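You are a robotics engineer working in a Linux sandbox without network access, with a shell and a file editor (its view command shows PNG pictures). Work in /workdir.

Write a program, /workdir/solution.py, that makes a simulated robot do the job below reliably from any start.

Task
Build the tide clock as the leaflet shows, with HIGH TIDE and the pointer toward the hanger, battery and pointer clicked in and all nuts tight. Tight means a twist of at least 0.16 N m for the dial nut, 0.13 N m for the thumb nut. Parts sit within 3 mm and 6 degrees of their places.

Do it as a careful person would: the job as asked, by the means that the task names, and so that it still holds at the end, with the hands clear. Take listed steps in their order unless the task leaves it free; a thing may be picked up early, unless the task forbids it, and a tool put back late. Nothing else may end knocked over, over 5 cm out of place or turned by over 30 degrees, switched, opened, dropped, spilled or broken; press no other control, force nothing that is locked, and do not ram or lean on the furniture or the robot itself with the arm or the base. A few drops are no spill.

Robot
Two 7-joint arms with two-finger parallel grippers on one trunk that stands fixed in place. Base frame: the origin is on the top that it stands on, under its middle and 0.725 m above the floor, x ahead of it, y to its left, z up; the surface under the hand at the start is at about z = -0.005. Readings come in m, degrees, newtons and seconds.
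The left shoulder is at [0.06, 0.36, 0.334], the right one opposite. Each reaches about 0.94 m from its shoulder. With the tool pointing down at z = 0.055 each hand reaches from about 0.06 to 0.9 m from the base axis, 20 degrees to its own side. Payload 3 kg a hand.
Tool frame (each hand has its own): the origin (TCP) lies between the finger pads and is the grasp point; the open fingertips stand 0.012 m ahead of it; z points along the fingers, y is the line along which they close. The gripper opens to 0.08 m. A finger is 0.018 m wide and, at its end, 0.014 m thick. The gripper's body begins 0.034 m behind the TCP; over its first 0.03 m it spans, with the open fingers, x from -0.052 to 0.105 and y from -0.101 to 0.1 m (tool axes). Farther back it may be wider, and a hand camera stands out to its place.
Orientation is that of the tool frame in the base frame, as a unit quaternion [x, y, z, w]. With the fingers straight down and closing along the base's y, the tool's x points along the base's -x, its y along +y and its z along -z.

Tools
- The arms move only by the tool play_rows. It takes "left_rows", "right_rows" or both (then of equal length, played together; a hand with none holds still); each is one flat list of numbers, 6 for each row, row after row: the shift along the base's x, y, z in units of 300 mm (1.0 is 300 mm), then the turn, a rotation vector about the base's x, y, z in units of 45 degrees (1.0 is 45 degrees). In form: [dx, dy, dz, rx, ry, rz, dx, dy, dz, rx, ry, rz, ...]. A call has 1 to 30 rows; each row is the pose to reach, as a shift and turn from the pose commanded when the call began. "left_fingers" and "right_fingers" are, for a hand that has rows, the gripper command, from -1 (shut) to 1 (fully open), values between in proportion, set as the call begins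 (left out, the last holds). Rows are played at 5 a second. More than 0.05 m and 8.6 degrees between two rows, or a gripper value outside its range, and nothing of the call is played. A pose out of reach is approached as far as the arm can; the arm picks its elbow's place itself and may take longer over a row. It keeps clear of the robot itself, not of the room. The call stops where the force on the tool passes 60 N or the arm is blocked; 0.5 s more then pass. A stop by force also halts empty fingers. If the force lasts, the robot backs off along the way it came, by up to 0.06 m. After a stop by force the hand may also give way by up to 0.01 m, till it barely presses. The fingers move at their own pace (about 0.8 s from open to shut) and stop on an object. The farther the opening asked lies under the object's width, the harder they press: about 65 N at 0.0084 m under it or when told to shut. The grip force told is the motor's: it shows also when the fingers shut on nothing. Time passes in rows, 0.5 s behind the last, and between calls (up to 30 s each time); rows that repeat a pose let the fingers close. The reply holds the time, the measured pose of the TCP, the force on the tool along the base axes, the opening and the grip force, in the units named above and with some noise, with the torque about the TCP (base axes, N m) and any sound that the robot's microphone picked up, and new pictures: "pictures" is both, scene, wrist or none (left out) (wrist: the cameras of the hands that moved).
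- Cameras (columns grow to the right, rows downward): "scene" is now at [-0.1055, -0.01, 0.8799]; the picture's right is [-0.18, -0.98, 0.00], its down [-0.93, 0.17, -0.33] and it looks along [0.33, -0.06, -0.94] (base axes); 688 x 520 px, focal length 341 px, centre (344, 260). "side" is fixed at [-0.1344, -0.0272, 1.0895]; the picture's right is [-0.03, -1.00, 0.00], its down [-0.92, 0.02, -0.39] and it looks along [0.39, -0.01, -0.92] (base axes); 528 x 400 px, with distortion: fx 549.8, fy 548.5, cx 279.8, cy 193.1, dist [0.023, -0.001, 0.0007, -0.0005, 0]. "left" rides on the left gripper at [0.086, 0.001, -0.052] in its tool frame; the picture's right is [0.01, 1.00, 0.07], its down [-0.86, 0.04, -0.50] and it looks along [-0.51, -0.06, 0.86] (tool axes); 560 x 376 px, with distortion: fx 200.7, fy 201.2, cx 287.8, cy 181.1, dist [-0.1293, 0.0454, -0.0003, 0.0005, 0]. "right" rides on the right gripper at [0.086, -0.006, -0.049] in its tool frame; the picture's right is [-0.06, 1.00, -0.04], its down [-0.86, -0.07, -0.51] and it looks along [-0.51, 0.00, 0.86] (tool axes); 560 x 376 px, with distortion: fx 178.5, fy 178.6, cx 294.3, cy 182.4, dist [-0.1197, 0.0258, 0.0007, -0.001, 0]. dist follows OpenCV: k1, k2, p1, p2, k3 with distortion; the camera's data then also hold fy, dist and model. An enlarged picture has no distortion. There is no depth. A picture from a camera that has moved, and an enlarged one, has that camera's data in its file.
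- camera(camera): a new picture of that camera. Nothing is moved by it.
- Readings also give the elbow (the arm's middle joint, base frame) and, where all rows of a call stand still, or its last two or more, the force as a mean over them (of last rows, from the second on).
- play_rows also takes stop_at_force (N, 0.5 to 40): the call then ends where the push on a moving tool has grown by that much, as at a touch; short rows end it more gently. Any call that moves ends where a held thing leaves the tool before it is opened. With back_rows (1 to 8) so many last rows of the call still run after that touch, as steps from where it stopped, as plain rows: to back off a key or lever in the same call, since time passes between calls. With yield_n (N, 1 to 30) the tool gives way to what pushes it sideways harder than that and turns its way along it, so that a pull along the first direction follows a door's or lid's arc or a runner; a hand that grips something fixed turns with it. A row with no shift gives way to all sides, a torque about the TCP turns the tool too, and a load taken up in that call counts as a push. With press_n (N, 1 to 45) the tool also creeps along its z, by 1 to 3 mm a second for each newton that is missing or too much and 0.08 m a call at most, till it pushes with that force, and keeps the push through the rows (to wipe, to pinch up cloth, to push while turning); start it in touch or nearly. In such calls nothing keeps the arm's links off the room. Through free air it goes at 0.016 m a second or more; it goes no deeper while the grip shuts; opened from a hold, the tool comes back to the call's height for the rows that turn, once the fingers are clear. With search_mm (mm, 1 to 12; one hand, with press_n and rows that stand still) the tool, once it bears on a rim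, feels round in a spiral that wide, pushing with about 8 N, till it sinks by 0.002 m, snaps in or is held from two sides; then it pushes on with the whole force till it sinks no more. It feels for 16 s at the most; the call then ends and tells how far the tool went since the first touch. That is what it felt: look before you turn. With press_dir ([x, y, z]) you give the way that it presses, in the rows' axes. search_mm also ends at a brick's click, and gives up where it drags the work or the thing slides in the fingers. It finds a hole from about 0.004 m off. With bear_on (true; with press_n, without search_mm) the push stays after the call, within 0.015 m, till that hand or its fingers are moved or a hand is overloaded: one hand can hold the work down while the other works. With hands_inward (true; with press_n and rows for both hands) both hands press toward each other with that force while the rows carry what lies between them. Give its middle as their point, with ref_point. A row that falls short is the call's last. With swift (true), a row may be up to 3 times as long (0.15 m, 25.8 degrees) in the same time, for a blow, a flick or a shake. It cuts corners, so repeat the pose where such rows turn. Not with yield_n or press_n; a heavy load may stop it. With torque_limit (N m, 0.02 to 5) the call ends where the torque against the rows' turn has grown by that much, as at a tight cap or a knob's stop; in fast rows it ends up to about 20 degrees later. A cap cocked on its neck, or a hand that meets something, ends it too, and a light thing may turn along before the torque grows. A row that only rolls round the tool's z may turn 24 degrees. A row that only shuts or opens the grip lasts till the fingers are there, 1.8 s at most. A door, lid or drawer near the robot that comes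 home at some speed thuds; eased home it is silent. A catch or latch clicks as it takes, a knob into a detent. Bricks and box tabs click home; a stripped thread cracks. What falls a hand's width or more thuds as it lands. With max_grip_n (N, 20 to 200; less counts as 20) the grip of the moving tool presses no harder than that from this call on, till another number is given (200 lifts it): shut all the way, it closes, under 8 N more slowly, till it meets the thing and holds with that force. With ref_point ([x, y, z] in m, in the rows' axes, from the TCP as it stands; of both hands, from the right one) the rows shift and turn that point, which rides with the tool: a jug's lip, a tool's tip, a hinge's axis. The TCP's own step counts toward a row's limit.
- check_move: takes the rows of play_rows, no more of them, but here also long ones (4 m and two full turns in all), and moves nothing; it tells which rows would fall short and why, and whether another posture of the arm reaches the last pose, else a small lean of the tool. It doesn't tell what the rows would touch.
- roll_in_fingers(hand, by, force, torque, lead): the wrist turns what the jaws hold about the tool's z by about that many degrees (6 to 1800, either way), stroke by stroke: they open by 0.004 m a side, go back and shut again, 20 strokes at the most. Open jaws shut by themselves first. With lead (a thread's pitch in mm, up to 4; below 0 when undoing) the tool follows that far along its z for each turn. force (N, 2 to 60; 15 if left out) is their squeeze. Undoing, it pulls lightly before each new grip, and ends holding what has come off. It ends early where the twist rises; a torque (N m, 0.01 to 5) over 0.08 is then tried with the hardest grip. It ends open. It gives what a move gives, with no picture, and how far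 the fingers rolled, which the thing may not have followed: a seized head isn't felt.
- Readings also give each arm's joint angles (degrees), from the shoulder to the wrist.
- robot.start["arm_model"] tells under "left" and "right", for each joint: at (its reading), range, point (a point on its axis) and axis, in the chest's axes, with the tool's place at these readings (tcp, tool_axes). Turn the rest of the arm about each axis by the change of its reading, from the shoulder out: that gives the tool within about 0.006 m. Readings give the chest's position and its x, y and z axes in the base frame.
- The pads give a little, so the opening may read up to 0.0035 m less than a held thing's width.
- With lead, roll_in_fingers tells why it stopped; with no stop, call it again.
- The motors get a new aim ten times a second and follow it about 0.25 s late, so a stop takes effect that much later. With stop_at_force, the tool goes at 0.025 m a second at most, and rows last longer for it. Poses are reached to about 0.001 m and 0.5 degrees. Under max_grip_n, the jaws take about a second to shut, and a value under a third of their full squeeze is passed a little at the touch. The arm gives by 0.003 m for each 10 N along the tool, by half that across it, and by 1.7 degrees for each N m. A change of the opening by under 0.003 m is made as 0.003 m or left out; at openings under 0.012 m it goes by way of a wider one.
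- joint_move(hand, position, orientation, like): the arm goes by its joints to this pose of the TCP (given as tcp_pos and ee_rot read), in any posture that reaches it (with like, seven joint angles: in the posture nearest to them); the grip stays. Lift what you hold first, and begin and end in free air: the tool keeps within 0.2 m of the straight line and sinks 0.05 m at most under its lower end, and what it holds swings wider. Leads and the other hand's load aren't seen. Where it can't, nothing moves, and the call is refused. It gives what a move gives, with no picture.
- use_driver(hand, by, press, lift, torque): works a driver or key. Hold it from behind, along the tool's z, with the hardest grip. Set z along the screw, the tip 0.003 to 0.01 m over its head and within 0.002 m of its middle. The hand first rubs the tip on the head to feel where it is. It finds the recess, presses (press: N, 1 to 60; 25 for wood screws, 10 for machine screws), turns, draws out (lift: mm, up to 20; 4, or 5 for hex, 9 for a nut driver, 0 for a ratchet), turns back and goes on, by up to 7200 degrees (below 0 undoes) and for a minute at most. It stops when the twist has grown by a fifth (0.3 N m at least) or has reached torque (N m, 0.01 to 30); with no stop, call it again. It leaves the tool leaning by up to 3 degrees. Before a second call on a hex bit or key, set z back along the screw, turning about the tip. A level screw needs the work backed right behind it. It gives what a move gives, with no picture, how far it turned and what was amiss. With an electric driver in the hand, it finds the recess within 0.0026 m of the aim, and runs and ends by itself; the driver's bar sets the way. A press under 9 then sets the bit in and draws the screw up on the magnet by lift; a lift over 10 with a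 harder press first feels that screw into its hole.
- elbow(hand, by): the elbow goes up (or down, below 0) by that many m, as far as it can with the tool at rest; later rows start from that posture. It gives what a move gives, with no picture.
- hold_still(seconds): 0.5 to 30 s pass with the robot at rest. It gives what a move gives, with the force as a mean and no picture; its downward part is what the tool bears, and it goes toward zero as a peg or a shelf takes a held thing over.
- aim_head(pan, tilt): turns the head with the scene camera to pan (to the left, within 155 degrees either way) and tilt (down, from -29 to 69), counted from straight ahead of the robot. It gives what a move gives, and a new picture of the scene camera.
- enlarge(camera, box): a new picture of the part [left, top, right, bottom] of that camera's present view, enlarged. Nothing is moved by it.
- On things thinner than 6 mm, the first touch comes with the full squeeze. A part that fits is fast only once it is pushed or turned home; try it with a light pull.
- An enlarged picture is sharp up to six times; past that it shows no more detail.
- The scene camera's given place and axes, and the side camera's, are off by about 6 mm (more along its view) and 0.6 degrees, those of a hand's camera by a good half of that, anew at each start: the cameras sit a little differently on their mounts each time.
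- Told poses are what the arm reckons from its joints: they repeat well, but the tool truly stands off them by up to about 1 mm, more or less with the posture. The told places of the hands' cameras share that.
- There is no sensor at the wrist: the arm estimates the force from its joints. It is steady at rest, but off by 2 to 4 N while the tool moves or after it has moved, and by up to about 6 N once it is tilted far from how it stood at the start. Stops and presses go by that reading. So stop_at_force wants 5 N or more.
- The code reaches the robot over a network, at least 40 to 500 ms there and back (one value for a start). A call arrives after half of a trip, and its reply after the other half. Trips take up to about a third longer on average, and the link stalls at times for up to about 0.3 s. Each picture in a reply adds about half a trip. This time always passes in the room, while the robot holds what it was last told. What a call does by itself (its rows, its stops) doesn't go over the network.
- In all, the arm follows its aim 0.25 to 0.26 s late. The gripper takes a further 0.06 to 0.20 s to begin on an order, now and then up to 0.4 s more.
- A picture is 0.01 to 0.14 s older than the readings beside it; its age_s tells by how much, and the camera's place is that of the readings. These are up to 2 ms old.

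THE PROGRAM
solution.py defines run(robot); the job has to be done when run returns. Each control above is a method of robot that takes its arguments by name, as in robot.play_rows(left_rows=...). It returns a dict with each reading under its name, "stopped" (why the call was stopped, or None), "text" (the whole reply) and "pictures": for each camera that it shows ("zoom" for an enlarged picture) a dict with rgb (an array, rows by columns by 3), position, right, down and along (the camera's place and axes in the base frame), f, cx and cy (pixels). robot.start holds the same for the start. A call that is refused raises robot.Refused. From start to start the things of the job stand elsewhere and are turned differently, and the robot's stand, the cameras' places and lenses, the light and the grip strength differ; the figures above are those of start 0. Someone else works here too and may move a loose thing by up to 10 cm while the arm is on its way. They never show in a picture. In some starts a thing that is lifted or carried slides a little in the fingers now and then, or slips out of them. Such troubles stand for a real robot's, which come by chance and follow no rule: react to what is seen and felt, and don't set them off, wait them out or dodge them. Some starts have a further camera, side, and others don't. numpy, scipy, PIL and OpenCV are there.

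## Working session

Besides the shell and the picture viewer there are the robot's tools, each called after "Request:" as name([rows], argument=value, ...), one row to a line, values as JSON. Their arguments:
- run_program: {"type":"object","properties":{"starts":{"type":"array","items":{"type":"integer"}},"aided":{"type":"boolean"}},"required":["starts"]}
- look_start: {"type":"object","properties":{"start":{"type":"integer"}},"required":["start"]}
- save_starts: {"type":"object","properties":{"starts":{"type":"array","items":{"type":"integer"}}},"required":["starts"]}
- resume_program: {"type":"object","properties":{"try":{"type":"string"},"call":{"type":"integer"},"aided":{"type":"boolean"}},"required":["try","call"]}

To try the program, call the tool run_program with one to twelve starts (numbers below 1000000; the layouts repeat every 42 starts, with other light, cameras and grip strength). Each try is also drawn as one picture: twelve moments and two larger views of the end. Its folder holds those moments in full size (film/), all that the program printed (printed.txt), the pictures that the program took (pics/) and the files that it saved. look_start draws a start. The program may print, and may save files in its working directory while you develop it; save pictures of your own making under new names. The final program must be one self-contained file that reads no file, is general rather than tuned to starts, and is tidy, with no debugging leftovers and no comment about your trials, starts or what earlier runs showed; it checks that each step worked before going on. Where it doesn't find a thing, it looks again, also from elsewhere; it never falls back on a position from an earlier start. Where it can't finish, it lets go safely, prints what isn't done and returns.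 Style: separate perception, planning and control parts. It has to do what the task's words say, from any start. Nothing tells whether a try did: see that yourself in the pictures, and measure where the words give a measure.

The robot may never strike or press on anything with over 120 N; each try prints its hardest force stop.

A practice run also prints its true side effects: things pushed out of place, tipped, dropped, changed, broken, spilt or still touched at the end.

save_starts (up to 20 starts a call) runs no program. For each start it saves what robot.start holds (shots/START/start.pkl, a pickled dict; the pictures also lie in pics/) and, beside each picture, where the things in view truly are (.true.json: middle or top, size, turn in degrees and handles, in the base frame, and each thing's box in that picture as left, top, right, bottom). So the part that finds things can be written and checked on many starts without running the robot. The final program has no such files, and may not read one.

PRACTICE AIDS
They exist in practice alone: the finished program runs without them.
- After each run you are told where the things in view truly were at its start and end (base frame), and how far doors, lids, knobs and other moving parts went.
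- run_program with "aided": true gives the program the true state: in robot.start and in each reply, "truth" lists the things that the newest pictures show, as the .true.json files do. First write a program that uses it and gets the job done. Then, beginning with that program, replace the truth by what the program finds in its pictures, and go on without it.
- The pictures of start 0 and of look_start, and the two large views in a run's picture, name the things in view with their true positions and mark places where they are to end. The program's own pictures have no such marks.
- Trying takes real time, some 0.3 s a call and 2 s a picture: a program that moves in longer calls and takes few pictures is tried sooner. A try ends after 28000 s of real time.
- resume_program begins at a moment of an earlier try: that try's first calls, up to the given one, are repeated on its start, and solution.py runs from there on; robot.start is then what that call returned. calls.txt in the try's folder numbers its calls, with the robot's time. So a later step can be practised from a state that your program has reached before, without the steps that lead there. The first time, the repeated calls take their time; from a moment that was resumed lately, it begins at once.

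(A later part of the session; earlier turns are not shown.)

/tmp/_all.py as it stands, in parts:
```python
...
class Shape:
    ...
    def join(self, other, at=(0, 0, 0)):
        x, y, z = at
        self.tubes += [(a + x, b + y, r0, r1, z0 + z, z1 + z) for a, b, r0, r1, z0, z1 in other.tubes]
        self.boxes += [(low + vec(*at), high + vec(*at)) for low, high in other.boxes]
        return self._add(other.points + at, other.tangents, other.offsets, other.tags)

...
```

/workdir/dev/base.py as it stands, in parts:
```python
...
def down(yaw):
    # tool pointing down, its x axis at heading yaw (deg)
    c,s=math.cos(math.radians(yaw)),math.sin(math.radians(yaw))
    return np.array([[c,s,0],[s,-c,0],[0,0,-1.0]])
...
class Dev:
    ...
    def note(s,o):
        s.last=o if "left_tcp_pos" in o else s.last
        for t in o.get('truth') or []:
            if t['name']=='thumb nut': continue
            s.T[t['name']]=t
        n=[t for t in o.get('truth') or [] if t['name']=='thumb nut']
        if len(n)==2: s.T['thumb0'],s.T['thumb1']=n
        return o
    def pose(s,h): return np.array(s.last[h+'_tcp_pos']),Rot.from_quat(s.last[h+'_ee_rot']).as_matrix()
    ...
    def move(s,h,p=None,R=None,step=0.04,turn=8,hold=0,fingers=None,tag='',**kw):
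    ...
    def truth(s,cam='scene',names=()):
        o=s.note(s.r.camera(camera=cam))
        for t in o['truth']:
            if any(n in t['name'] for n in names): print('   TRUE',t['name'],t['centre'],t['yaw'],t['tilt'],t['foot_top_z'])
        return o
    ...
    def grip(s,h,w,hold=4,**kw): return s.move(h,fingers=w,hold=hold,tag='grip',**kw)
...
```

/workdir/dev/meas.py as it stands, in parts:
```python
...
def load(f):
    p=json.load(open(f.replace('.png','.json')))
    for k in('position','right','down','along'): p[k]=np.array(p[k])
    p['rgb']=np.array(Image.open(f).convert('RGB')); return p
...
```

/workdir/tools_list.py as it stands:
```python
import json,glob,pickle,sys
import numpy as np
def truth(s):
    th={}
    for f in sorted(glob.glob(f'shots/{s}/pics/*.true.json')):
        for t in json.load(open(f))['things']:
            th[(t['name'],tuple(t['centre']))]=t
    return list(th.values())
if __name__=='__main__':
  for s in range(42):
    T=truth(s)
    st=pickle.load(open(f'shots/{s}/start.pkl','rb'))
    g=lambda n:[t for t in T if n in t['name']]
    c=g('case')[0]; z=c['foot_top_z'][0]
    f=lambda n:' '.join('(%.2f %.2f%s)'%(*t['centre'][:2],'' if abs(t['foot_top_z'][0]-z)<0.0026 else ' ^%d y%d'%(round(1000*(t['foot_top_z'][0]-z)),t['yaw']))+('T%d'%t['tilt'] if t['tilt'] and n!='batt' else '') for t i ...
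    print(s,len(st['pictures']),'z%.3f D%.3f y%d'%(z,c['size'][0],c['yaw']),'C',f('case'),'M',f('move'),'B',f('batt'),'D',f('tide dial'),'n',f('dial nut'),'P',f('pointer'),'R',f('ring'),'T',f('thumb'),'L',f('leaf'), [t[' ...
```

```bash
cd /workdir && python tools_list.py && cat start0/pics/000_scene.json && ls shots/0 shots/0/pics && cat solution.py | head -60
```

```text
0 4 z-0.005 D0.148 y-89 C (0.24 -0.03) M (0.08 0.23) B (0.23 0.28 ^5 y-98) D (0.29 -0.37) n  P (0.16 -0.18) R (0.40 0.29) T (0.12 0.00) (0.07 -0.21) L (0.53 -0.03) 
1 4 z-0.010 D0.169 y-65 C (0.34 -0.11) M (0.11 -0.05) B (0.26 -0.46) D (0.47 -0.29) n (0.16 -0.25) P (0.09 0.15) R (0.26 0.06) T (0.14 -0.13) (0.19 -0.19) L (0.54 0.05) 
2 4 z-0.008 D0.156 y-134 C (0.40 -0.07) M (0.31 0.10) B (0.17 0.15) D (0.35 0.24) n (0.31 -0.36) P (0.26 -0.19) R (0.43 -0.29) T (0.25 0.02) (0.21 -0.10) L (0.64 0.04) 
3 4 z-0.007 D0.167 y-7 C (0.39 0.03) M (0.10 0.19) B (0.27 0.24) D (0.39 0.29) n (0.16 -0.26) P (0.33 -0.38) R (0.39 -0.20) T (0.22 -0.03) (0.23 0.12) L (0.64 0.00) 
4 4 z-0.006 D0.173 y89 C (0.40 0.08) M (0.04 0.11) B (0.24 -0.03) D (0.37 0.31) n (0.25 -0.29) P (0.21 0.26) R (0.53 -0.29) T (0.34 -0.05) (0.16 0.04) L (0.61 0.21) 
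5 4 z-0.007 D0.153 y71 C (0.21 0.04) M (0.16 0.17) B (0.46 -0.08) D (0.42 0.26) n (0.21 -0.28) P (0.27 0.32 ^6 y2) R (0.41 -0.21) T (0.40 0.09) (0.35 0.01) L (0.64 -0.02) 
6 4 z-0.008 D0.160 y-89 C (0.36 0.11) M (0.22 0.44) B (0.35 0.30) D (0.46 0.29) n (0.18 -0.19) P (0.22 -0.00) R (0.36 -0.15) T (0.50 -0.01) (0.48 0.03) L (0.67 0.08) 
7 4 z-0.008 D0.172 y-17 C (0.23 0.10) M (0.38 0.12) B (0.35 0.28) D (0.52 0.28) n (0.42 0.02) P (0.19 -0.19) R (0.41 -0.15) T (0.38 -0.26) (0.49 -0.00) L (0.68 -0.00) 
8 4 z-0.002 D0.151 y-71 C (0.37 0.14) M (0.17 0.09) B (0.43 -0.29) D (0.43 0.38) n (0.24 -0.03) P (0.23 0.31 ^6 y5) R (0.44 -0.09) T (0.16 -0.01) (0.29 -0.15) L (0.64 0.13) 
9 4 z-0.002 D0.160 y-82 C (0.38 0.10) M (0.20 -0.11) B (0.14 0.21) D (0.44 -0.13) n (0.17 0.20) P (0.15 0.01) R (0.31 0.37) T (0.22 0.08) (0.20 -0.22) L (0.62 0.14) 
10 4 z-0.004 D0.167 y148 C (0.30 -0.15) M (0.14 0.17) B (0.25 0.07) D (0.41 -0.43) n (0.49 -0.12) P (0.47 -0.18) R (0.40 0.06) T (0.17 -0.36) (0.32 -0.32) L (0.64 -0.07) 
11 4 z-0.010 D0.172 y91 C (0.38 -0.01) M (0.18 0.13) B (0.26 -0.22) D (0.39 -0.23) n (0.36 -0.51) P (0.35 0.18) R (0.49 0.25) T (0.27 -0.39) (0.53 -0.36) L (0.65 -0.09) 
12 4 z-0.006 D0.159 y-123 C (0.40 0.07) M (0.21 -0.09) B (0.20 0.20 ^-3 y-103) D (0.45 -0.33) n (0.18 -0.22) P (0.26 -0.40) R (0.41 0.32) T (0.46 -0.15) (0.28 -0.26) L (0.65 0.01) 
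13 4 z-0.004 D0.154 y-158 C (0.40 0.04) M (0.24 -0.16) B (0.28 0.20 ^3 y-87) D (0.41 0.23) n (0.15 -0.27) P (0.23 -0.30) R (0.41 -0.29) T (0.43 -0.10) (0.28 -0.24) L (0.63 0.00) 
14 4 z-0.004 D0.151 y-82 C (0.39 0.03) M (0.17 0.17) B (0.25 0.29 ^4 y-88) D (0.43 0.29) n (0.09 -0.15) P (0.25 -0.25) R (0.40 -0.21) T (0.21 -0.04) (0.23 0.03) L (0.62 0.01) 
15 4 z-0.003 D0.169 y-63 C (0.35 -0.01) M (0.22 0.08) B (0.20 -0.06) D (0.34 0.21) n (0.23 -0.41) P (0.23 0.21) R (0.45 -0.27) T (0.14 -0.13) (0.30 -0.23) L (0.60 0.04) 
16 4 z-0.007 D0.168 y103 C (0.38 0.00) M (0.09 0.12) B (0.16 0.15) D (0.37 0.23) n (0.22 -0.12) P (0.28 -0.44) R (0.40 -0.26) T (0.30 -0.17) (0.44 -0.11) L (0.63 0.03) 
17 4 z-0.004 D0.150 y102 C (0.32 0.00) M (0.11 0.03) B (0.20 0.18 ^4 y-76) D (0.31 0.22) n (0.33 -0.22) P (0.38 -0.14) R (0.50 -0.34) T (0.28 -0.18) (0.28 -0.14) L (0.62 0.01) 
18 4 z-0.003 D0.170 y-77 C (0.36 0.01) M (0.17 0.15) B (0.19 -0.23) D (0.34 0.23) n (0.22 -0.14) P (0.13 0.22) R (0.41 -0.32) T (0.33 -0.16) (0.28 -0.17) L (0.57 0.09) 
19 4 z-0.006 D0.153 y119 C (0.32 -0.10) M (0.12 0.01) B (0.07 0.09 ^3 y-53) D (0.52 -0.24) n (0.46 -0.06) P (0.38 -0.39) R (0.20 0.11) T (0.26 -0.37) (0.14 -0.13) L (0.49 0.15) 
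20 4 z-0.004 D0.148 y-146 C (0.41 0.00) M (0.36 0.20) B (0.27 0.24 ^5 y-86) D (0.40 0.31) n (0.37 -0.18) P (0.21 -0.10) R (0.36 -0.33) T (0.27 -0.20) (0.29 -0.13) L (0.66 -0.04) 
21 4 z-0.007 D0.169 y-161 C (0.41 0.15) M (0.21 0.43) B (0.36 0.34 ^-3 y-75) D (0.16 0.14) n (0.21 0.02) P (0.22 -0.12) R (0.41 -0.06) T (0.08 -0.00) (0.26 -0.04) L (0.63 0.11) 
22 4 z-0.001 D0.163 y101 C (0.29 -0.12) M (0.12 0.01) B (0.24 0.05) D (0.41 0.11) n (0.22 -0.21) P (0.45 -0.22) R (0.36 -0.40) T (0.31 -0.29) L (0.62 -0.18) 
23 4 z-0.005 D0.160 y-97 C (0.41 -0.17) M (0.23 0.16) B (0.20 0.05) D (0.15 -0.11) n (0.24 -0.57) P (0.19 -0.26) R (0.40 -0.43) T (0.21 -0.49) (0.26 -0.29) L (0.65 -0.21) 
24 4 z-0.009 D0.159 y168 C (0.25 -0.04) M (0.46 -0.01) B (0.31 0.26) D (0.47 0.23) n (0.39 -0.13) P (0.30 -0.25) R (0.36 -0.41) T (0.37 -0.25) (0.15 -0.15) L (0.63 -0.12) 
25 4 z-0.006 D0.169 y91 C (0.26 0.03) M (0.37 0.18) B (0.25 -0.16) D (0.50 0.29) n (0.19 -0.09) P (0.25 0.23) R (0.44 -0.22) T (0.27 -0.34) (0.36 -0.40) L (0.66 -0.00) 
26 4 z-0.003 D0.157 y-33 C (0.32 -0.10) M (0.09 -0.11) B (0.13 0.01 ^-3 y-21) D (0.51 -0.24) n (0.68 -0.32) P (0.52 -0.42) R (0.18 0.08) T (0.21 -0.19) (0.47 -0.45) L (0.47 0.14) 
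27 4 z-0.006 D0.150 y-124 C (0.40 0.10) M (0.30 0.39) B (0.31 -0.18) D (0.48 0.28) n (0.36 0.36) P (0.36 0.44 ^6 y163) R (0.15 0.14) T (0.31 -0.11) (0.39 -0.01) L (0.66 0.12) 
28 4 z-0.008 D0.155 y66 C (0.35 0.03) M (0.10 -0.01) B (0.15 -0.24) D (0.41 -0.28) n (0.24 -0.21) P (0.23 0.24 ^6 y0) R (0.33 0.31) T (0.18 -0.31) (0.24 -0.10) L (0.62 0.01) 
29 4 z-0.006 D0.153 y-10 C (0.16 0.12) M (0.35 0.16) B (0.24 0.29 ^5 y-93) D (0.37 0.38) n (0.11 -0.12) P (0.18 -0.26) R (0.36 -0.33) T (0.31 -0.18) (0.31 -0.01) L (0.58 0.10) 
30 4 z-0.001 D0.171 y-77 C (0.34 -0.06) M (0.20 0.04) B (0.16 0.14) D (0.40 0.17) n (0.24 -0.38) P (0.27 -0.46) R (0.36 -0.29) T (0.26 -0.24) (0.47 -0.16) L (0.63 -0.05) 
31 4 z-0.008 D0.165 y97 C (0.36 -0.08) M (0.10 -0.02) B (0.38 -0.23) D (0.41 0.16) n (0.16 -0.48) P (0.24 0.09) R (0.31 -0.37) T (0.16 -0.12) (0.21 -0.28) L (0.59 -0.16) 
32 4 z-0.006 D0.162 y9 C (0.39 -0.20) M (0.36 0.04) B (0.22 -0.12) D (0.43 0.18) n  P (0.28 0.04) R (0.47 -0.44) T (0.26 -0.41) (0.26 -0.28) L (0.63 -0.06) 
33 4 z-0.001 D0.149 y84 C (0.36 0.01) M (0.21 0.05) B (0.38 -0.15) D (0.43 0.21) n (0.38 -0.39) P (0.25 0.21 ^6 y-171) R (0.54 -0.33) T (0.32 -0.38) (0.27 -0.09) L (0.66 -0.00) 
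34 4 z-0.003 D0.164 y-92 C (0.32 -0.03) M (0.11 -0.13) B (0.18 0.12) D (0.27 0.21) n (0.52 -0.28) P (0.22 -0.27) R (0.27 -0.52) T (0.34 -0.21) (0.14 -0.03) L (0.55 0.11) 
35 4 z-0.001 D0.159 y-75 C (0.33 0.07) M (0.48 0.38) B (0.24 0.28 ^-3 y-93) D (0.41 -0.14) n (0.09 -0.21) P (0.17 -0.25) R (0.44 0.25) T (0.30 -0.30) (0.50 0.08) L (0.67 0.03) 
36 4 z-0.008 D0.168 y163 C (0.37 0.02) M (0.19 0.03) B (0.17 0.26) D (0.34 0.28) n (0.15 -0.08) P (0.18 -0.25) R (0.51 -0.33) T (0.22 -0.19) (0.40 -0.14) L (0.60 0.09) 
37 4 z-0.005 D0.163 y179 C (0.39 -0.06) M (0.19 0.07) B (0.23 0.18 ^-3 y-77) D (0.47 0.24) n (0.21 -0.40) P (0.28 -0.48) R (0.30 -0.23) T (0.12 -0.05) (0.09 -0.21) L (0.63 -0.08) 
38 4 z-0.003 D0.160 y-90 C (0.38 -0.00) M (0.18 0.18) B (0.30 -0.29) D (0.34 0.26) n (0.19 -0.06) P (0.22 0.26) R (0.57 -0.24) T (0.44 -0.38) (0.29 -0.17) L (0.63 0.09) 
39 4 z-0.004 D0.164 y-56 C (0.27 -0.05) M (0.10 0.18) B (0.13 -0.26) D (0.36 0.21) n (0.30 0.10) P (0.20 0.15) R (0.41 -0.27) T (0.21 -0.31) (0.29 -0.20) L (0.60 -0.01) 
40 4 z-0.008 D0.157 y-92 C (0.38 0.04) M (0.39 0.28) B (0.30 0.27) D (0.52 0.29) n (0.15 -0.15) P (-0.00 -0.11) R (0.34 -0.35) T (0.27 -0.08) (0.34 -0.09) L (0.62 -0.03) 
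41 4 z-0.005 D0.158 y-107 C (0.38 0.07) M (0.14 0.06) B (0.28 0.25 ^-3 y-84) D (0.38 0.26) n (0.12 -0.01) P (0.25 -0.24) R (0.40 -0.16) T (0.24 -0.16) (0.17 -0.08) L (0.61 0.06) 
{"position": [-0.1055, -0.01, 0.8799], "right": [-0.181, -0.9835, 0.0], "down": [-0.9277, 0.1707, -0.332], "along": [0.3265, -0.0601, -0.9433], "f": 341.3, "cx": 344.0, "cy": 260.0, "age_s": 0.025}shots/0:
pics
start.pkl

shots/0/pics:
000_left.json
000_left.png
000_left.true.json
000_right.json
000_right.png
000_right.true.json
000_scene.json
000_scene.png
000_scene.true.json
000_side.json
000_side.png
000_side.true.json
import sys; sys.path.insert(0,'/workdir/dev')
from base import *
def run(robot):
    sys.stdout=open('log.txt','w',buffering=1)
    d=Dev(robot); h='right'; s=0.975; z0=-0.0077
    d.cmd[h]=(d.cmd[h][0],down(-21))
    def roll(a,**kw): return d.move(h,None,d.cmd[h][1]@Rot.from_euler('z',a,degrees=True).as_matrix(),**kw)
    def show():
        d.truth(h)
        print('##',[d.T[n]['yaw'] for n in('dial nut','tide dial','wooden clock case')],d.T['dial nut']['foot_top_z'],d.last[h+'_tcp_pos'])
    def brief():
        o=d.last; R=d.pose(h)[1]; e=Rot.from_matrix(R@d.cmd[h][1].T).as_rotvec(degrees=True)[2]
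        return '%.2f/%.1f/%.1f%s'%(o[h+'_ft_torque'][2],e,o[h+'_grip_width']*1e3,''.join(l for l in o['text'].split('\n') if 'heard' in l or 'reach' in l or 'stopped' in l))
    d.rel(h,Z(0.002)); roll(47)
    C=np.array([0.3885,-0.057,0]); A=112; P=at(C+u(A)*0.073,z0+0.033*s); R=down(A)@Rot.from_euler('y',-40,degrees=True).as_matrix()
    d.move('left',[0.45,0.2,0.25],down(A),fingers=0); d.move('left',P+u(A)*0.05+Z(0.08),R); d.move('left',P+u(A)*0.005+Z(0.025),R); d.touch('left',0.02)
    d.move('left',hold=8,press_n=20,press_dir=[0,0,-1],bear_on=True,pictures='both',tag='##')
    roll(-40,turn=20)
    for k in range(10):
        roll(10,turn=3,hold=2); out=[brief()]
        d.grip(h,0,max_grip_n=200); out+=[brief(),'|']
        for i in range(6):
            roll(10,turn=3,hold=2); out.append(brief())
        print('##',*out); d.grip(h,0.026); show(); roll(-70,turn=20)
```

View /workdir/start0/pics/000_scene.png

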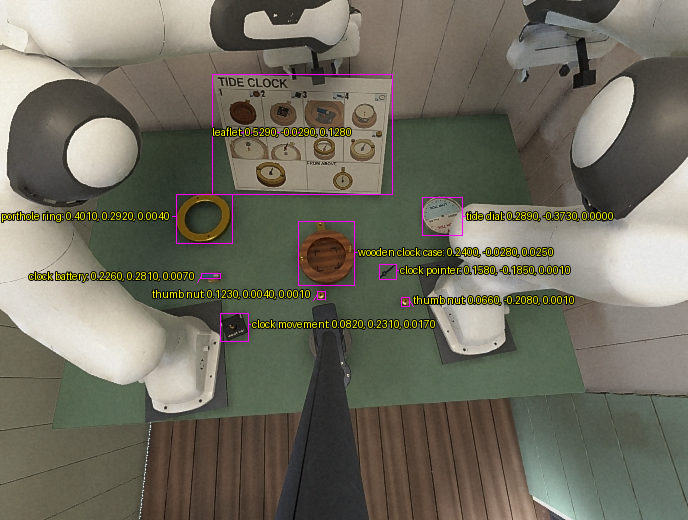

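```bash
cd /workdir && for r in 014 015 016; do echo "== $r"; ls runs/${r}_start2; grep '##' runs/${r}_start2/log.txt | cut -c1-220 | tail -32; done; cat runs/016_start2/printed.txt | tail -30 | cut -c1-400
```

```text
== 014
calls.txt
film
film.png
log.txt
pics
printed.txt
solution.py
## yaw -101.1 Tz 0.07 Fz 12.2 z 0.0407 [-8.0, -134.0, -134.0] [0.027, 0.036]  
## yaw -121.2 Tz 0.23 Fz 13.2 z 0.0406 [-28.0, -134.0, -134.0] [0.027, 0.036]  
## yaw -141.0 Tz 0.14 Fz 11.8 z 0.0406 [-48.0, -134.0, -135.0] [0.027, 0.036]  
## regrip
## yaw -20.9 Tz 0.08 Fz -1.5 z 0.0406 [-48.0, -134.0, -135.0] [0.027, 0.036]  
## yaw -21.4 Tz 0.05 Fz -1.3 z 0.0405 [-48.0, -134.0, -135.0] [0.027, 0.036]  
## yaw -40.6 Tz 0.38 Fz 11.2 z 0.0407 [-66.0, -137.0, -136.0] [0.027, 0.036]  
## yaw -61.2 Tz 0.22 Fz 11.3 z 0.0401 [-69.0, -138.0, -138.0] [0.027, 0.036]  
## yaw -81.1 Tz 0.09 Fz 8.7 z 0.0398 [-80.0, -139.0, -139.0] [0.027, 0.036]  
## yaw -100.7 Tz 0.13 Fz 12.4 z 0.0398 [-99.0, -140.0, -139.0] [0.027, 0.036]  
## yaw -120.6 Tz 0.15 Fz 10.4 z 0.0397 [-119.0, -143.0, -141.0] [0.027, 0.036]  
## yaw -140.8 Tz 0.29 Fz 11.0 z 0.0397 [-139.0, -146.0, -144.0] [0.027, 0.036]  
## regrip
## yaw -21.1 Tz 0.16 Fz 0.0 z 0.0401 [-138.0, -146.0, -144.0] [0.027, 0.036]  
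## yaw -21.1 Tz 0.16 Fz 2.9 z 0.0402 [-138.0, -146.0, -144.0] [0.027, 0.036]  
## yaw -40.7 Tz 0.16 Fz 12.5 z 0.0397 [-141.0, -148.0, -146.0] [0.027, 0.036]  
## yaw -60.8 Tz 0.26 Fz 13.6 z 0.0396 [-150.0, -155.0, -151.0] [0.027, 0.036]  
## yaw -80.5 Tz 0.22 Fz 12.1 z 0.0395 [-169.0, -170.0, -165.0] [0.027, 0.036]  
## yaw -100.6 Tz 0.33 Fz 14.2 z 0.0397 [171.0, 175.0, -180.0] [0.027, 0.036]  
## yaw -120.8 Tz 0.27 Fz 12.6 z 0.0395 [151.0, 158.0, 164.0] [0.027, 0.036]  
## yaw -140.6 Tz 0.41 Fz 13.1 z 0.0395 [132.0, 140.0, 148.0] [0.027, 0.036]  
## regrip
## yaw -21.1 Tz 0.14 Fz 0.7 z 0.0403 [132.0, 141.0, 148.0] [0.027, 0.036]  
## yaw -21.1 Tz 0.14 Fz 1.4 z 0.0404 [132.0, 141.0, 148.0] [0.027, 0.036]  
## yaw -40.7 Tz 0.26 Fz 10.7 z 0.0401 [125.0, 134.0, 142.0] [0.027, 0.036]  
## yaw -60.9 Tz 0.06 Fz 13.0 z 0.0398 [119.0, 131.0, 139.0] [0.027, 0.036]  
## yaw -80.7 Tz 0.31 Fz 11.4 z 0.0395 [100.0, 119.0, 127.0] [0.027, 0.036]  
## yaw -101.0 Tz 0.30 Fz 11.8 z 0.0397 [80.0, 103.0, 113.0] [0.027, 0.036]  
## yaw -120.8 Tz 0.33 Fz 13.4 z 0.0397 [61.0, 88.0, 99.0] [0.027, 0.036]  
## yaw -140.8 Tz 0.36 Fz 12.5 z 0.0397 [41.0, 73.0, 85.0] [0.027, 0.036]  
## regrip
## yaw -21.2 Tz -0.01 Fz 1.0 z 0.0401 [40.0, 73.0, 85.0] [0.027, 0.036]  
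== 015
calls.txt
film
film.png
log.txt
pics
printed.txt
solution.py
## t285.9 left [0.3545, 0.2511, 0.2339] F [0.4, 1.4, -0.8] T [-0.02, 0.2, 0.09] w 0.0 45.8 left hand out of reach, approached as far as the arm can: row 1 (row 1: the arm would meet the robot's body; short by 0.0 m and 0
## 0.02/-0.1/26.0stops so far: 1 0.02/-0.1/15.1stops so far: 1 | 0.15/-0.1/15.1stops so far: 1 0.15/0.3/15.1stops so far: 1 0.13/0.2/15.1stops so far: 1 0.16/-0.1/15.1stops so far: 1 0.13/-0.0/15.1stops so far: 1 0.12/0.
## [14.0, -134.0, -134.0] [0.027, 0.036] [0.3884, -0.0571, 0.0423]
## 0.09/-0.1/26.2stops so far: 1 0.09/-0.1/16.1stops so far: 1 | 0.11/0.1/16.1stops so far: 1 0.10/0.2/16.1stops so far: 1 0.01/-0.0/16.1stops so far: 1 0.10/-0.3/16.1stops so far: 1 -0.11/-0.0/16.1stops so far: 1 -0.01/
## [-46.0, -139.0, -139.0] [0.027, 0.036] [0.3887, -0.0571, 0.0424]
## 0.08/-0.1/26.0stops so far: 1 0.10/-0.1/15.9stops so far: 1 | 0.15/0.2/15.9stops so far: 1 0.10/0.0/15.9stops so far: 1 0.06/0.2/15.9stops so far: 1 0.06/0.3/15.9stops so far: 1 0.14/0.2/15.9stops so far: 1 0.16/0.3/1
## [-105.0, 167.0, 167.0] [0.027, 0.036] [0.3887, -0.057, 0.0427]
## 0.13/-0.0/26.0stops so far: 1 0.15/-0.0/15.1stops so far: 1 | 0.21/0.3/15.1stops so far: 1 0.17/0.2/15.1stops so far: 1 0.18/0.3/15.1stops so far: 1 0.05/0.1/15.1stops so far: 1 0.09/0.2/15.1stops so far: 1 0.11/0.3/1
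## [-164.0, 109.0, 110.0] [0.027, 0.036] [0.3891, -0.0568, 0.0425]
## 0.17/0.3/26.1stops so far: 1 0.19/-0.3/15.9stops so far: 1 | 0.17/0.3/15.9stops so far: 1 0.19/0.2/15.9stops so far: 1 0.09/0.3/15.9stops so far: 1 0.08/0.3/15.9stops so far: 1 0.13/-0.0/15.8stops so far: 1 0.02/0.3/1
## [139.0, 53.0, 54.0] [0.027, 0.036] [0.3888, -0.0571, 0.0428]
## 0.08/-0.0/25.8stops so far: 1 0.08/0.1/16.1stops so far: 1 | 0.11/-0.0/16.1stops so far: 1 0.04/0.4/16.1stops so far: 1 0.00/0.2/16.1stops so far: 1 0.10/0.3/16.1stops so far: 1 0.14/0.1/16.1stops so far: 1 0.14/0.3/1
## [79.0, -7.0, -4.0] [0.027, 0.036] [0.3885, -0.0569, 0.0428]
## 0.04/-0.0/26.0stops so far: 1 0.06/-0.0/15.1stops so far: 1 | 0.26/0.1/15.1stops so far: 1 0.17/0.2/15.1stops so far: 1 0.16/-0.0/15.1stops so far: 1 0.21/0.1/15.1stops so far: 1 0.27/0.2/15.1stops so far: 1 0.21/0.1/
## [19.0, -66.0, -63.0] [0.027, 0.036] [0.389, -0.0573, 0.0428]
## 0.01/-0.1/26.2stops so far: 1 0.03/-0.1/15.8stops so far: 1 | 0.19/0.2/15.1stops so far: 1 -0.03/0.1/15.1stops so far: 1 0.03/0.3/15.1stops so far: 1 0.14/0.3/15.1stops so far: 1 0.16/0.1/15.1stops so far: 1 0.29/0.3/
## [-30.0, -114.0, -111.0] [0.027, 0.036] [0.3884, -0.0568, 0.0433]
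## 0.05/0.1/26.1stops so far: 1 0.06/0.1/16.1stops so far: 1 | 0.14/0.2/16.1stops so far: 1 0.03/0.3/16.1stops so far: 1 0.13/0.2/16.1stops so far: 1 0.22/-0.0/16.1stops so far: 1 0.05/0.2/15.9stops so far: 1 -0.01/0.1/1
## [-88.0, -172.0, -169.0] [0.027, 0.036] [0.3887, -0.0572, 0.0428]
== 016
calls.txt
film
film.png
log.txt
pics
printed.txt
solution.py
## t290.2 left [0.3481, 0.0422, 0.0769] F [1.2, 1.7, 0.6] T [-0.03, 0.18, -0.04] w 0.0 45.8 left hand out of reach, approached as far as the arm can: row 1 (row 1: the arm would meet the robot's body; short by 0.0 m and 
## 0.27/-0.1/26.0 0.27/-0.1/16.1 | 0.12/0.1/16.1 -0.02/0.0/16.1 0.02/-0.1/16.1 0.05/-0.1/16.1 0.14/-0.1/16.1 0.10/-0.0/16.1
## [13.0, -134.0, -134.0] [0.027, 0.036] [0.3889, -0.0571, 0.0433]
## -0.02/-0.4/26.1 -0.02/-0.4/15.3 | -0.03/-0.0/15.3 0.04/0.0/15.3 -0.06/-0.2/15.3 0.01/-0.1/15.3 0.19/-0.1/15.3 0.14/-0.2/15.3
## [-47.0, -140.0, -140.0] [0.027, 0.036] [0.3892, -0.0572, 0.0425]
## 0.06/-0.3/26.2 0.08/-0.3/15.4 | 0.13/-0.2/15.3 0.12/0.1/15.1 0.03/-0.1/15.1 0.16/-0.2/15.1 0.06/-0.3/15.1 0.13/0.1/15.1
## [-100.0, 169.0, 171.0] [0.027, 0.036] [0.3892, -0.0568, 0.0427]
## 0.03/-0.2/26.1 0.04/-0.2/16.1 | 0.07/-0.2/16.1 0.03/0.0/16.1 0.13/-0.1/16.1 0.03/0.0/16.1 -0.14/0.1/16.1 0.07/-0.3/16.1
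## [-159.0, 112.0, 114.0] [0.027, 0.036] [0.3889, -0.0568, 0.0427]
## 0.19/-0.3/26.0 0.21/-0.3/15.9 | 0.17/-0.0/15.9 0.14/0.1/15.9 -0.01/-0.2/15.9 -0.06/0.0/15.9 -0.02/-0.1/15.9 0.14/-0.0/15.9
## [142.0, 55.0, 57.0] [0.027, 0.036] [0.3892, -0.0568, 0.0429]
## -0.07/-0.0/26.0 -0.03/-0.0/15.1 | 0.11/-0.2/15.1 0.09/0.0/15.1 -0.01/0.2/15.1 0.10/0.0/15.1 0.05/0.1/15.1 0.00/-0.2/15.1
## [82.0, -4.0, -1.0] [0.027, 0.036] [0.3893, -0.057, 0.0428]
## 0.09/-0.0/26.1 0.11/-0.0/15.9 | 0.27/0.1/15.9 0.11/0.0/15.9 0.17/0.0/15.9 0.20/-0.2/15.8 0.07/-0.1/15.8 0.07/0.1/15.8
## [25.0, -61.0, -57.0] [0.027, 0.036] [0.389, -0.057, 0.0429]
## -0.04/-0.0/25.6 0.00/-0.0/16.1 | 0.15/-0.2/16.1 0.16/0.1/16.1 0.11/0.0/16.1 0.04/0.1/16.1 0.13/-0.1/16.1 0.08/-0.0/16.1
## [-35.0, -120.0, -116.0] [0.027, 0.036] [0.389, -0.0569, 0.0431]
## -0.01/-0.3/26.1 0.00/-0.3/15.1 | 0.17/-0.2/15.1 0.08/0.0/15.1 0.17/-0.1/15.1 0.12/-0.2/15.1 0.12/-0.1/15.1 0.19/0.1/15.1
## [-95.0, -179.0, -175.0] [0.027, 0.036] [0.3889, -0.0571, 0.043]
## 0.14/-0.3/26.2 0.16/-0.2/15.8 | 0.09/-0.0/15.6 0.13/-0.2/15.6 0.22/0.0/15.4 0.21/0.0/15.3 0.18/0.1/15.1 0.14/0.1/15.1
## [-146.0, 130.0, 135.0] [0.027, 0.036] [0.3887, -0.0574, 0.0426]
```

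```bash
cd /workdir && sed -n 120,135p runs/014_start2/calls.txt | cut -c1-200; python -c "
import pickle
s=pickle.load(open('shots/2/start.pkl','rb'))
print(s.keys()); print(s['arm_model']); print(s['text'])"
```

```text
120 265.5 s play_rows
121 265.6 s camera
122 267.6 s play_rows
123 267.6 s camera
124 269.8 s play_rows
125 269.9 s camera
126 272.1 s play_rows
127 272.1 s camera
128 272.9 s play_rows
129 274.7 s play_rows
130 275.5 s play_rows
131 277.4 s play_rows
132 279.2 s play_rows
133 279.2 s camera
134 281.1 s play_rows
135 281.1 s camera
dict_keys(['stopped', 'text', 'clock', 'left_tcp_pos', 'left_ee_rot', 'left_ft_force', 'left_ft_torque', 'left_grip_width', 'left_grasp_force', 'left_joint angles', 'left_elbow', 'right_tcp_pos', 'right_ee_rot', 'right_ft_force', 'right_ft_torque', 'right_grip_width', 'right_grasp_force', 'right_joint angles', 'right_elbow', 'chest position', 'chest axes', 'head pan, tilt', 'pictures', 'arm_model'])
{'left': {'at': [-4.78, -6.16, 22.19, 137.91, 3.21, 47.94, 15.11], 'range': [[-164.0, 164.0], [-99.0, 99.0], [-164.0, 164.0], [6.0, 174.0], [-164.0, 164.0], [-33.0, 179.0], [-209.0, 119.0]], 'point': [[0.06, 0.36, 0.0], [0.06, 0.36, 0.0], [0.0262, 0.3572, 0.3142], [0.1045, 0.3324, 0.3224], [0.4313, 0.239, 0.1257], [0.4313, 0.239, 0.1257], [0.5161, 0.216, 0.0186]], 'axis': [[0.0, 0.0, -1.0], [-0.0833, 0.9965, 0.0], [0.107, 0.0089, -0.9942], [0.2971, 0.954, 0.0406], [-0.7154, 0.1942, 0.6712], [0.2612, 0.9653, -0.0009], [0.002, 0.0004, 1.0]], 'slides': [False, False, False, False, False, False, False], 'tcp': [0.5159, 0.2159, -0.0814], 'tool_axes': [[-1.0, 0.0006, 0.002], [0.0006, 1.0, -0.0004], [-0.002, -0.0004, -1.0]]}, 'right': {'at': [12.35, 2.65, 4.5, 124.57, -0.27, 52.81, 17.0], 'range': [[-164.0, 164.0], [-99.0, 99.0], [-164.0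, 164.0], [6.0, 174.0], [-164.0, 164.0], [-33.0, 179.0], [-209.0, 119.0]], 'point': [[0.06, -0.36, 0.0], [0.06, -0.36, 0.0], [0.0743, -0.3569, 0.3157], [0.1531, -0.333, 0.3119], [0.4934, -0.2293, 0.1454], [0.4934, -0.2293, 0.1454], [0.5775, -0.2036, 0.0383]], 'axis': [[0.0, 0.0, 1.0], [-0.2139, 0.9769, 0.0], [0.0451, 0.0099, 0.9989], [-0.2899, 0.9571, 0.0036], [0.7616, 0.233, -0.6048], [-0.2926, 0.9562, -0.0002], [-0.0003, -0.0003, -1.0]], 'slides': [False, False, False, False, False, False, False], 'tcp': [0.5775, -0.2036, -0.0617], 'tool_axes': [[-1.0, -0.0002, 0.0003], [-0.0002, 1.0, -0.0003], [-0.0003, -0.0003, -1.0]]}}
clock: 0.0
left_tcp_pos: [0.5161, 0.2157, 0.2526]
left_ee_rot: [0.0, 1.0, 0.0, -0.001]
left_ft_force: [0.0, 0.0, 0.0]
left_ft_torque: [0.0, 0.0, 0.0]
left_grip_width: 0.08
left_grasp_force: 0.1
left_joint angles: [-4.8, -6.2, 22.2, 137.9, 3.2, 47.9, 15.1]
left_elbow: [0.1039, 0.332, 0.656]
right_tcp_pos: [0.5776, -0.2035, 0.2724]
right_ee_rot: [0.0, 1.0, 0.0, 0.0]
right_ft_force: [0.0, 0.0, 0.0]
right_ft_torque: [0.0, 0.0, 0.0]
right_grip_width: 0.08
right_grasp_force: 0.1
right_joint angles: [12.4, 2.6, 4.5, 124.6, -0.3, 52.8, 17.0]
right_elbow: [0.1531, -0.3329, 0.6459]
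chest position: [0.0, -0.0, 0.3341]
chest axes: [[1.0, 0.0, 0.0], [0.0, 1.0, 0.0], [0.0, 0.0, 1.0]]
head pan, tilt: [-3.3, 63.8]
```

```bash
cd /workdir && cat > solution.py <<'EOF'
import sys; sys.path.insert(0,'/workdir/dev')
from base import *
def run(robot):
    sys.stdout=open('log.txt','w',buffering=1)
    d=Dev(robot); h='right'; s=0.975; z0=-0.0077
    P=np.array([0.3887,-0.0571,0.0432])
    d.cmd[h]=(d.cmd[h][0],down(-21))
    def roll(a,**kw): return d.move(h,None,d.cmd[h][1]@Rot.from_euler('z',a,degrees=True).as_matrix(),**kw)
    def yaw(): R=d.pose(h)[1]; return math.degrees(math.atan2(R[1,0],R[0,0]))
    def show(t=''):
        o=d.last; y=yaw(); txt=' '.join(l for l in o['text'].split('\n') if 'heard' in l); st=o['stopped']
        d.truth(h)
        print('##',t,'yaw %.1f'%y,'Tz',o[h+'_ft_torque'][2],'Fz',o[h+'_ft_force'][2],'z',o[h+'_tcp_pos'][2],'w',o[h+'_grip_width'],[d.T[n]['yaw'] for n in('dial nut','tide dial','wooden clock case')],d.T['dial nut']['centre'][2],str(st)[:40],txt)
    d.move(h,P)
    print('## still',[robot.hold_still(seconds=0.5)[h+'_ft_torque'][2] for i in range(8)])
    print('## still3',[robot.hold_still(seconds=3)[h+'_ft_torque'][2] for i in range(4)])
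    o=robot.check_move(right_rows=[0,0,0,0,0,0]); print('##',list(o.keys()),o['text'])
    for lim in(0.02,0.05,0.1,0.15):
        o=roll(120,turn=10,torque_limit=lim); print('## free',lim,yaw(),o['stopped'])
        d.move(h,P,down(-21),turn=8)
    # nut flats
    for lim in(0.1,0.1,0.15,0.2,0.2,0.3,0.3,0.4,0.5,0.6,0.8,1.0,1.3):
        d.truth(h); n=d.T['dial nut']['yaw']
        y=-21+((n-14+21+34+22.5)%45-22.5)
        d.move(h,P,down(y),turn=8)
        d.grip(h,0,max_grip_n=200)
        d.move(h,hold=6,press_n=30); show('pressed')
        roll(120,turn=5,press_n=30,torque_limit=lim); show('lim %.2f'%lim)
        d.move(h,hold=6,press_n=1); print('## unloaded',d.last[h+'_ft_force'],d.last[h+'_tcp_pos'])
        d.grip(h,0.026); 
EOF
```

```text
(no output)
```

Request:
resume_program(try="014_start2", call=132, aided=true)

```text
start 2: the program ran to its end; ended at 473 s after 139 calls; force stops 0; side effects: the hand isn't clear of tc dial; picture: runs/017_start2/film.png
truly, at the start (base frame, m): wooden clock case middle [0.404, -0.071, 0.024], turned -134.0 degrees; clock movement middle [0.309, 0.097, 0.016], turned -59.0 degrees; tide dial middle [0.352, 0.239, -0.002], turned -94.0 degrees; porthole ring middle [0.431, -0.289, 0.001], turned 33.0 degrees; clock battery middle [0.165, 0.15, -0.001], turned -54.0 degrees; dial nut middle [0.309, -0.362, -0.004], turned -18.0 degrees; clock pointer middle [0.255, -0.187, -0.002], turned -139.0 degrees; thumb nut middle [0.249, 0.019, -0.002], turned -95.0 degrees; thumb nut middle [0.208, -0.102, -0.002], turned -155.0 degrees; leaflet middle [0.643, 0.037, 0.13], turned -82.0 degrees
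truly, at the end (base frame, m): wooden clock case middle [0.406, -0.069, 0.024], turned -125.0 degrees; clock movement middle [0.386, -0.055, 0.022], turned -126.0 degrees; tide dial middle [0.389, -0.057, 0.03], turned -125.0 degrees; porthole ring middle [0.431, -0.289, 0.001], turned 33.0 degrees; dial nut middle [0.389, -0.057, 0.032], turned -89.0 degrees; thumb nut middle [0.249, 0.019, -0.002], turned -95.0 degrees; thumb nut middle [0.208, -0.102, -0.002], turned -155.0 degrees; leaflet middle [0.643, 0.037, 0.13], turned -82.0 degrees
```

```bash
cd /workdir && grep '##' runs/017_start2/log.txt | cut -c1-250
```

```text
## still [0.1, 0.1, 0.09, 0.09, 0.1, 0.1, 0.09, 0.09]
## still3 [0.09, 0.09, 0.1, 0.1]
## ['stopped', 'text', 'every row is in reach', 'truth', 'pictures'] every row is in reach
## free 0.02 -24.23761469919231 stopped in row 2 (right hand): the torque grew by the amount asked; the commanded pose is now the measured one
## free 0.05 -28.23948897789541 stopped in row 3 (right hand): the torque grew by the amount asked; the commanded pose is now the measured one
## free 0.1 -38.02882352778509 stopped in row 4 (right hand): the torque grew by the amount asked; the commanded pose is now the measured one
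## free 0.15 -141.20885399126308 None
## pressed yaw -42.2 Tz -0.18 Fz 31.6 z 0.0429 w 0.0161 [73.0, -134.0, -134.0] 0.032 None 
## lim 0.10 yaw -46.8 Tz -0.02 Fz 2.6 z 0.0428 w 0.0161 [68.0, -134.0, -134.0] 0.032 stopped in row 3 (right hand): the torqu 
## unloaded [-0.7, -1.6, 2.6] [0.3893, -0.0571, 0.0428]
## pressed yaw -1.9 Tz 0.09 Fz 29.1 z 0.0423 w 0.0161 [68.0, -134.0, -134.0] 0.032 None 
## lim 0.10 yaw -8.8 Tz 0.04 Fz 3.3 z 0.0423 w 0.0161 [61.0, -134.0, -134.0] 0.032 stopped in row 3 (right hand): the torqu 
## unloaded [-1.1, -2.2, 0.1] [0.3886, -0.0566, 0.0423]
## pressed yaw -8.9 Tz 0.0 Fz 31.2 z 0.0429 w 0.0161 [61.0, -134.0, -134.0] 0.032 None 
## lim 0.15 yaw -18.4 Tz 0.07 Fz 1.1 z 0.043 w 0.0161 [52.0, -134.0, -134.0] 0.032 stopped in row 3 (right hand): the torqu 
## unloaded [0.1, -1.2, 0.8] [0.3888, -0.0564, 0.0428]
## pressed yaw -18.1 Tz -0.09 Fz 32.4 z 0.0436 w 0.0161 [52.0, -134.0, -134.0] 0.032 None 
## lim 0.20 yaw -35.2 Tz 0.18 Fz 1.3 z 0.0435 w 0.0161 [35.0, -134.0, -134.0] 0.032 stopped in row 4 (right hand): the torqu 
## unloaded [0.2, -1.9, 0.9] [0.3892, -0.0566, 0.0438]
## pressed yaw -34.8 Tz 0.12 Fz 31.5 z 0.0437 w 0.0161 [34.0, -134.0, -134.0] 0.032 None 
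## lim 0.20 yaw -139.9 Tz -0.09 Fz 5.0 z 0.042 w 0.0151 [-51.0, -130.0, -131.0] 0.032 stopped in row 23 (right hand): the torq 
## unloaded [2.0, -1.1, 1.3] [0.3895, -0.0565, 0.042]
## pressed yaw -30.9 Tz 0.06 Fz 28.7 z 0.042 w 0.0161 [-52.0, -131.0, -131.0] 0.032 None 
## lim 0.30 yaw -32.4 Tz -0.02 Fz 0.5 z 0.0422 w 0.0161 [-53.0, -126.0, -127.0] 0.032 stopped in row 2 (right hand): the torqu 
## unloaded [1.1, -2.6, 0.4] [0.3892, -0.0569, 0.042]
## pressed yaw -33.0 Tz 0.0 Fz 30.8 z 0.0433 w 0.0161 [-53.0, -126.0, -127.0] 0.032 None 
## lim 0.30 yaw -35.5 Tz 0.1 Fz 0.7 z 0.0428 w 0.0159 [-49.0, -122.0, -123.0] 0.032 stopped in row 2 (right hand): the torqu 
## unloaded [-2.2, -3.7, 5.9] [0.3891, -0.0566, 0.0428]
## pressed yaw -29.0 Tz 0.09 Fz 31.3 z 0.0427 w 0.0161 [-50.0, -123.0, -123.0] 0.032 None 
## lim 0.40 yaw -48.9 Tz 0.19 Fz 0.8 z 0.042 w 0.0151 [-49.0, -120.0, -122.0] 0.032 stopped in row 6 (right hand): the torqu 
## unloaded [-0.1, -2.3, 0.8] [0.39, -0.0574, 0.042]
## pressed yaw -29.9 Tz 0.06 Fz 30.7 z 0.0437 w 0.0161 [-50.0, -121.0, -122.0] 0.032 None 
## lim 0.50 yaw -56.1 Tz 0.11 Fz 1.1 z 0.042 w 0.0151 [-55.0, -121.0, -122.0] 0.032 stopped in row 6 (right hand): the torqu 
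## unloaded [0.3, -1.8, 0.8] [0.39, -0.0574, 0.042]
## pressed yaw -34.9 Tz 0.04 Fz 28.7 z 0.0432 w 0.0161 [-55.0, -121.0, -122.0] 0.032 None 
## lim 0.60 yaw -59.7 Tz 0.14 Fz 3.3 z 0.0422 w 0.0151 [-58.0, -120.0, -121.0] 0.032 stopped in row 6 (right hand): the torqu 
## unloaded [0.2, -1.3, 0.0] [0.3899, -0.0568, 0.0422]
## pressed yaw -38.1 Tz 0.06 Fz 30.1 z 0.0431 w 0.0161 [-59.0, -120.0, -121.0] 0.032 None 
## lim 0.80 yaw -76.9 Tz 0.09 Fz -0.5 z 0.0419 w 0.0151 [-73.0, -120.0, -121.0] 0.032 stopped in row 9 (right hand): the torqu 
## unloaded [-0.3, -2.7, 2.7] [0.3896, -0.0569, 0.042]
## pressed yaw -8.3 Tz 0.0 Fz 29.5 z 0.0417 w 0.0161 [-74.0, -120.0, -121.0] 0.032 None 
## lim 1.00 yaw -127.6 Tz 0.42 Fz 30.3 z 0.042 w 0.0151 [-82.0, -122.0, -121.0] 0.032 None 
## unloaded [0.7, 0.3, 1.0] [0.3892, -0.0565, 0.0419]
## pressed yaw -17.9 Tz 0.21 Fz 31.0 z 0.0434 w 0.0161 [-82.0, -122.0, -122.0] 0.032 None 
## lim 1.30 yaw -136.7 Tz 0.8 Fz 29.4 z 0.0419 w 0.0153 [-87.0, -124.0, -123.0] 0.032 None 
## unloaded [-1.6, -0.4, 2.4] [0.3888, -0.0577, 0.0419]
```

```bash
cd /workdir && grep -il "heard" runs/*/log.txt; grep -h -o "heard[^|]*" runs/01[3-7]*/log.txt | sort | uniq -c; cat > solution.py <<'EOF'
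import sys; sys.path.insert(0,'/workdir/dev')
from base import *
def run(robot):
    sys.stdout=open('log.txt','w',buffering=1)
    d=Dev(robot); h='right'; s=0.975; z0=-0.0077
    P=np.array([0.3887,-0.0571,0.0420])
    d.cmd[h]=(d.cmd[h][0],down(-21))
    def roll(a,**kw): return d.move(h,None,d.cmd[h][1]@Rot.from_euler('z',a,degrees=True).as_matrix(),**kw)
    def yaw(): R=d.pose(h)[1]; return math.degrees(math.atan2(R[1,0],R[0,0]))
    def rd(o): return '%.2f/%.0f'%(o[h+'_ft_torque'][2],o[h+'_ft_force'][2])+' '.join(l for l in o['text'].split('\n') if 'heard' in l)
    def show(t=''):
        o=d.last; y=yaw()
        d.truth(h); Y=[d.T[n]['yaw'] for n in('dial nut','tide dial','wooden clock case')]
        print('##',t,'yaw %.1f'%y,'z',o[h+'_tcp_pos'][2],Y,'rel',(Y[0]-Y[2]+180)%360-180)
    d.move(h,P)
    d.truth(h)
    for press,ang in((0,100),(0,30),(0,30),(3,30),(3,30),(6,30),(6,30),(9,30),(9,30),(12,30),(12,30),(12,30),(18,30),(18,30),(18,30),(25,30),(25,30),(25,30)):
        n=d.T['dial nut']['yaw']
        y=-21+((n+34+7+22.5-19)%45-22.5)
        d.move(h,P,down(y),turn=8)
        out=[rd(d.grip(h,0,max_grip_n=200)),'w%.4f'%d.last[h+'_grip_width']]
        def raw(dz,a,n):
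            rows=[]
            for i in range(1,n+1): rows+=[0,0,dz/0.3*i/n,0,0,-a/45*i/n]
            return d.note(robot.play_rows(right_rows=rows))
        if press: out.append(rd(raw(-press*0.0003,0,2)))
        out.append('|')
        out.append(rd(raw(0,ang,6)))
        out+=[rd(d.note(robot.hold_still(seconds=0.5))) for i in range(3)]
        out.append('z%.4f w%.4f |'%(d.last[h+'_tcp_pos'][2],d.last[h+'_grip_width']))
        if press: out.append(rd(raw(press*0.0003,0,2)))
        d.cmd[h]=(P,down(y-ang))
        out.append(rd(d.grip(h,0.026)))
        show('press %d '%press+' '.join(out))
EOF
```

```text
runs/011_start2/log.txt
```

Request:
resume_program(try="014_start2", call=132, aided=true)

```text
start 2: the program ran to its end; ended at 490 s after 176 calls; force stops 0; side effects: the hand isn't clear of tc dial; picture: runs/018_start2/film.png
truly, at the start (base frame, m): wooden clock case middle [0.404, -0.071, 0.024], turned -134.0 degrees; clock movement middle [0.309, 0.097, 0.016], turned -59.0 degrees; tide dial middle [0.352, 0.239, -0.002], turned -94.0 degrees; porthole ring middle [0.431, -0.289, 0.001], turned 33.0 degrees; clock battery middle [0.165, 0.15, -0.001], turned -54.0 degrees; dial nut middle [0.309, -0.362, -0.004], turned -18.0 degrees; clock pointer middle [0.255, -0.187, -0.002], turned -139.0 degrees; thumb nut middle [0.249, 0.019, -0.002], turned -95.0 degrees; thumb nut middle [0.208, -0.102, -0.002], turned -155.0 degrees; leaflet middle [0.643, 0.037, 0.13], turned -82.0 degrees
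truly, at the end (base frame, m): wooden clock case middle [0.408, -0.053, 0.024], turned -89.0 degrees; clock movement middle [0.384, -0.054, 0.022], turned -90.0 degrees; tide dial middle [0.388, -0.054, 0.03], turned -92.0 degrees; porthole ring middle [0.431, -0.289, 0.001], turned 33.0 degrees; dial nut middle [0.388, -0.054, 0.032], turned -49.0 degrees; clock pointer middle [0.255, -0.187, -0.002], turned -139.0 degrees; thumb nut middle [0.249, 0.019, -0.002], turned -95.0 degrees; thumb nut middle [0.208, -0.102, -0.002], turned -155.0 degrees; leaflet middle [0.643, 0.037, 0.13], turned -82.0 degrees
```

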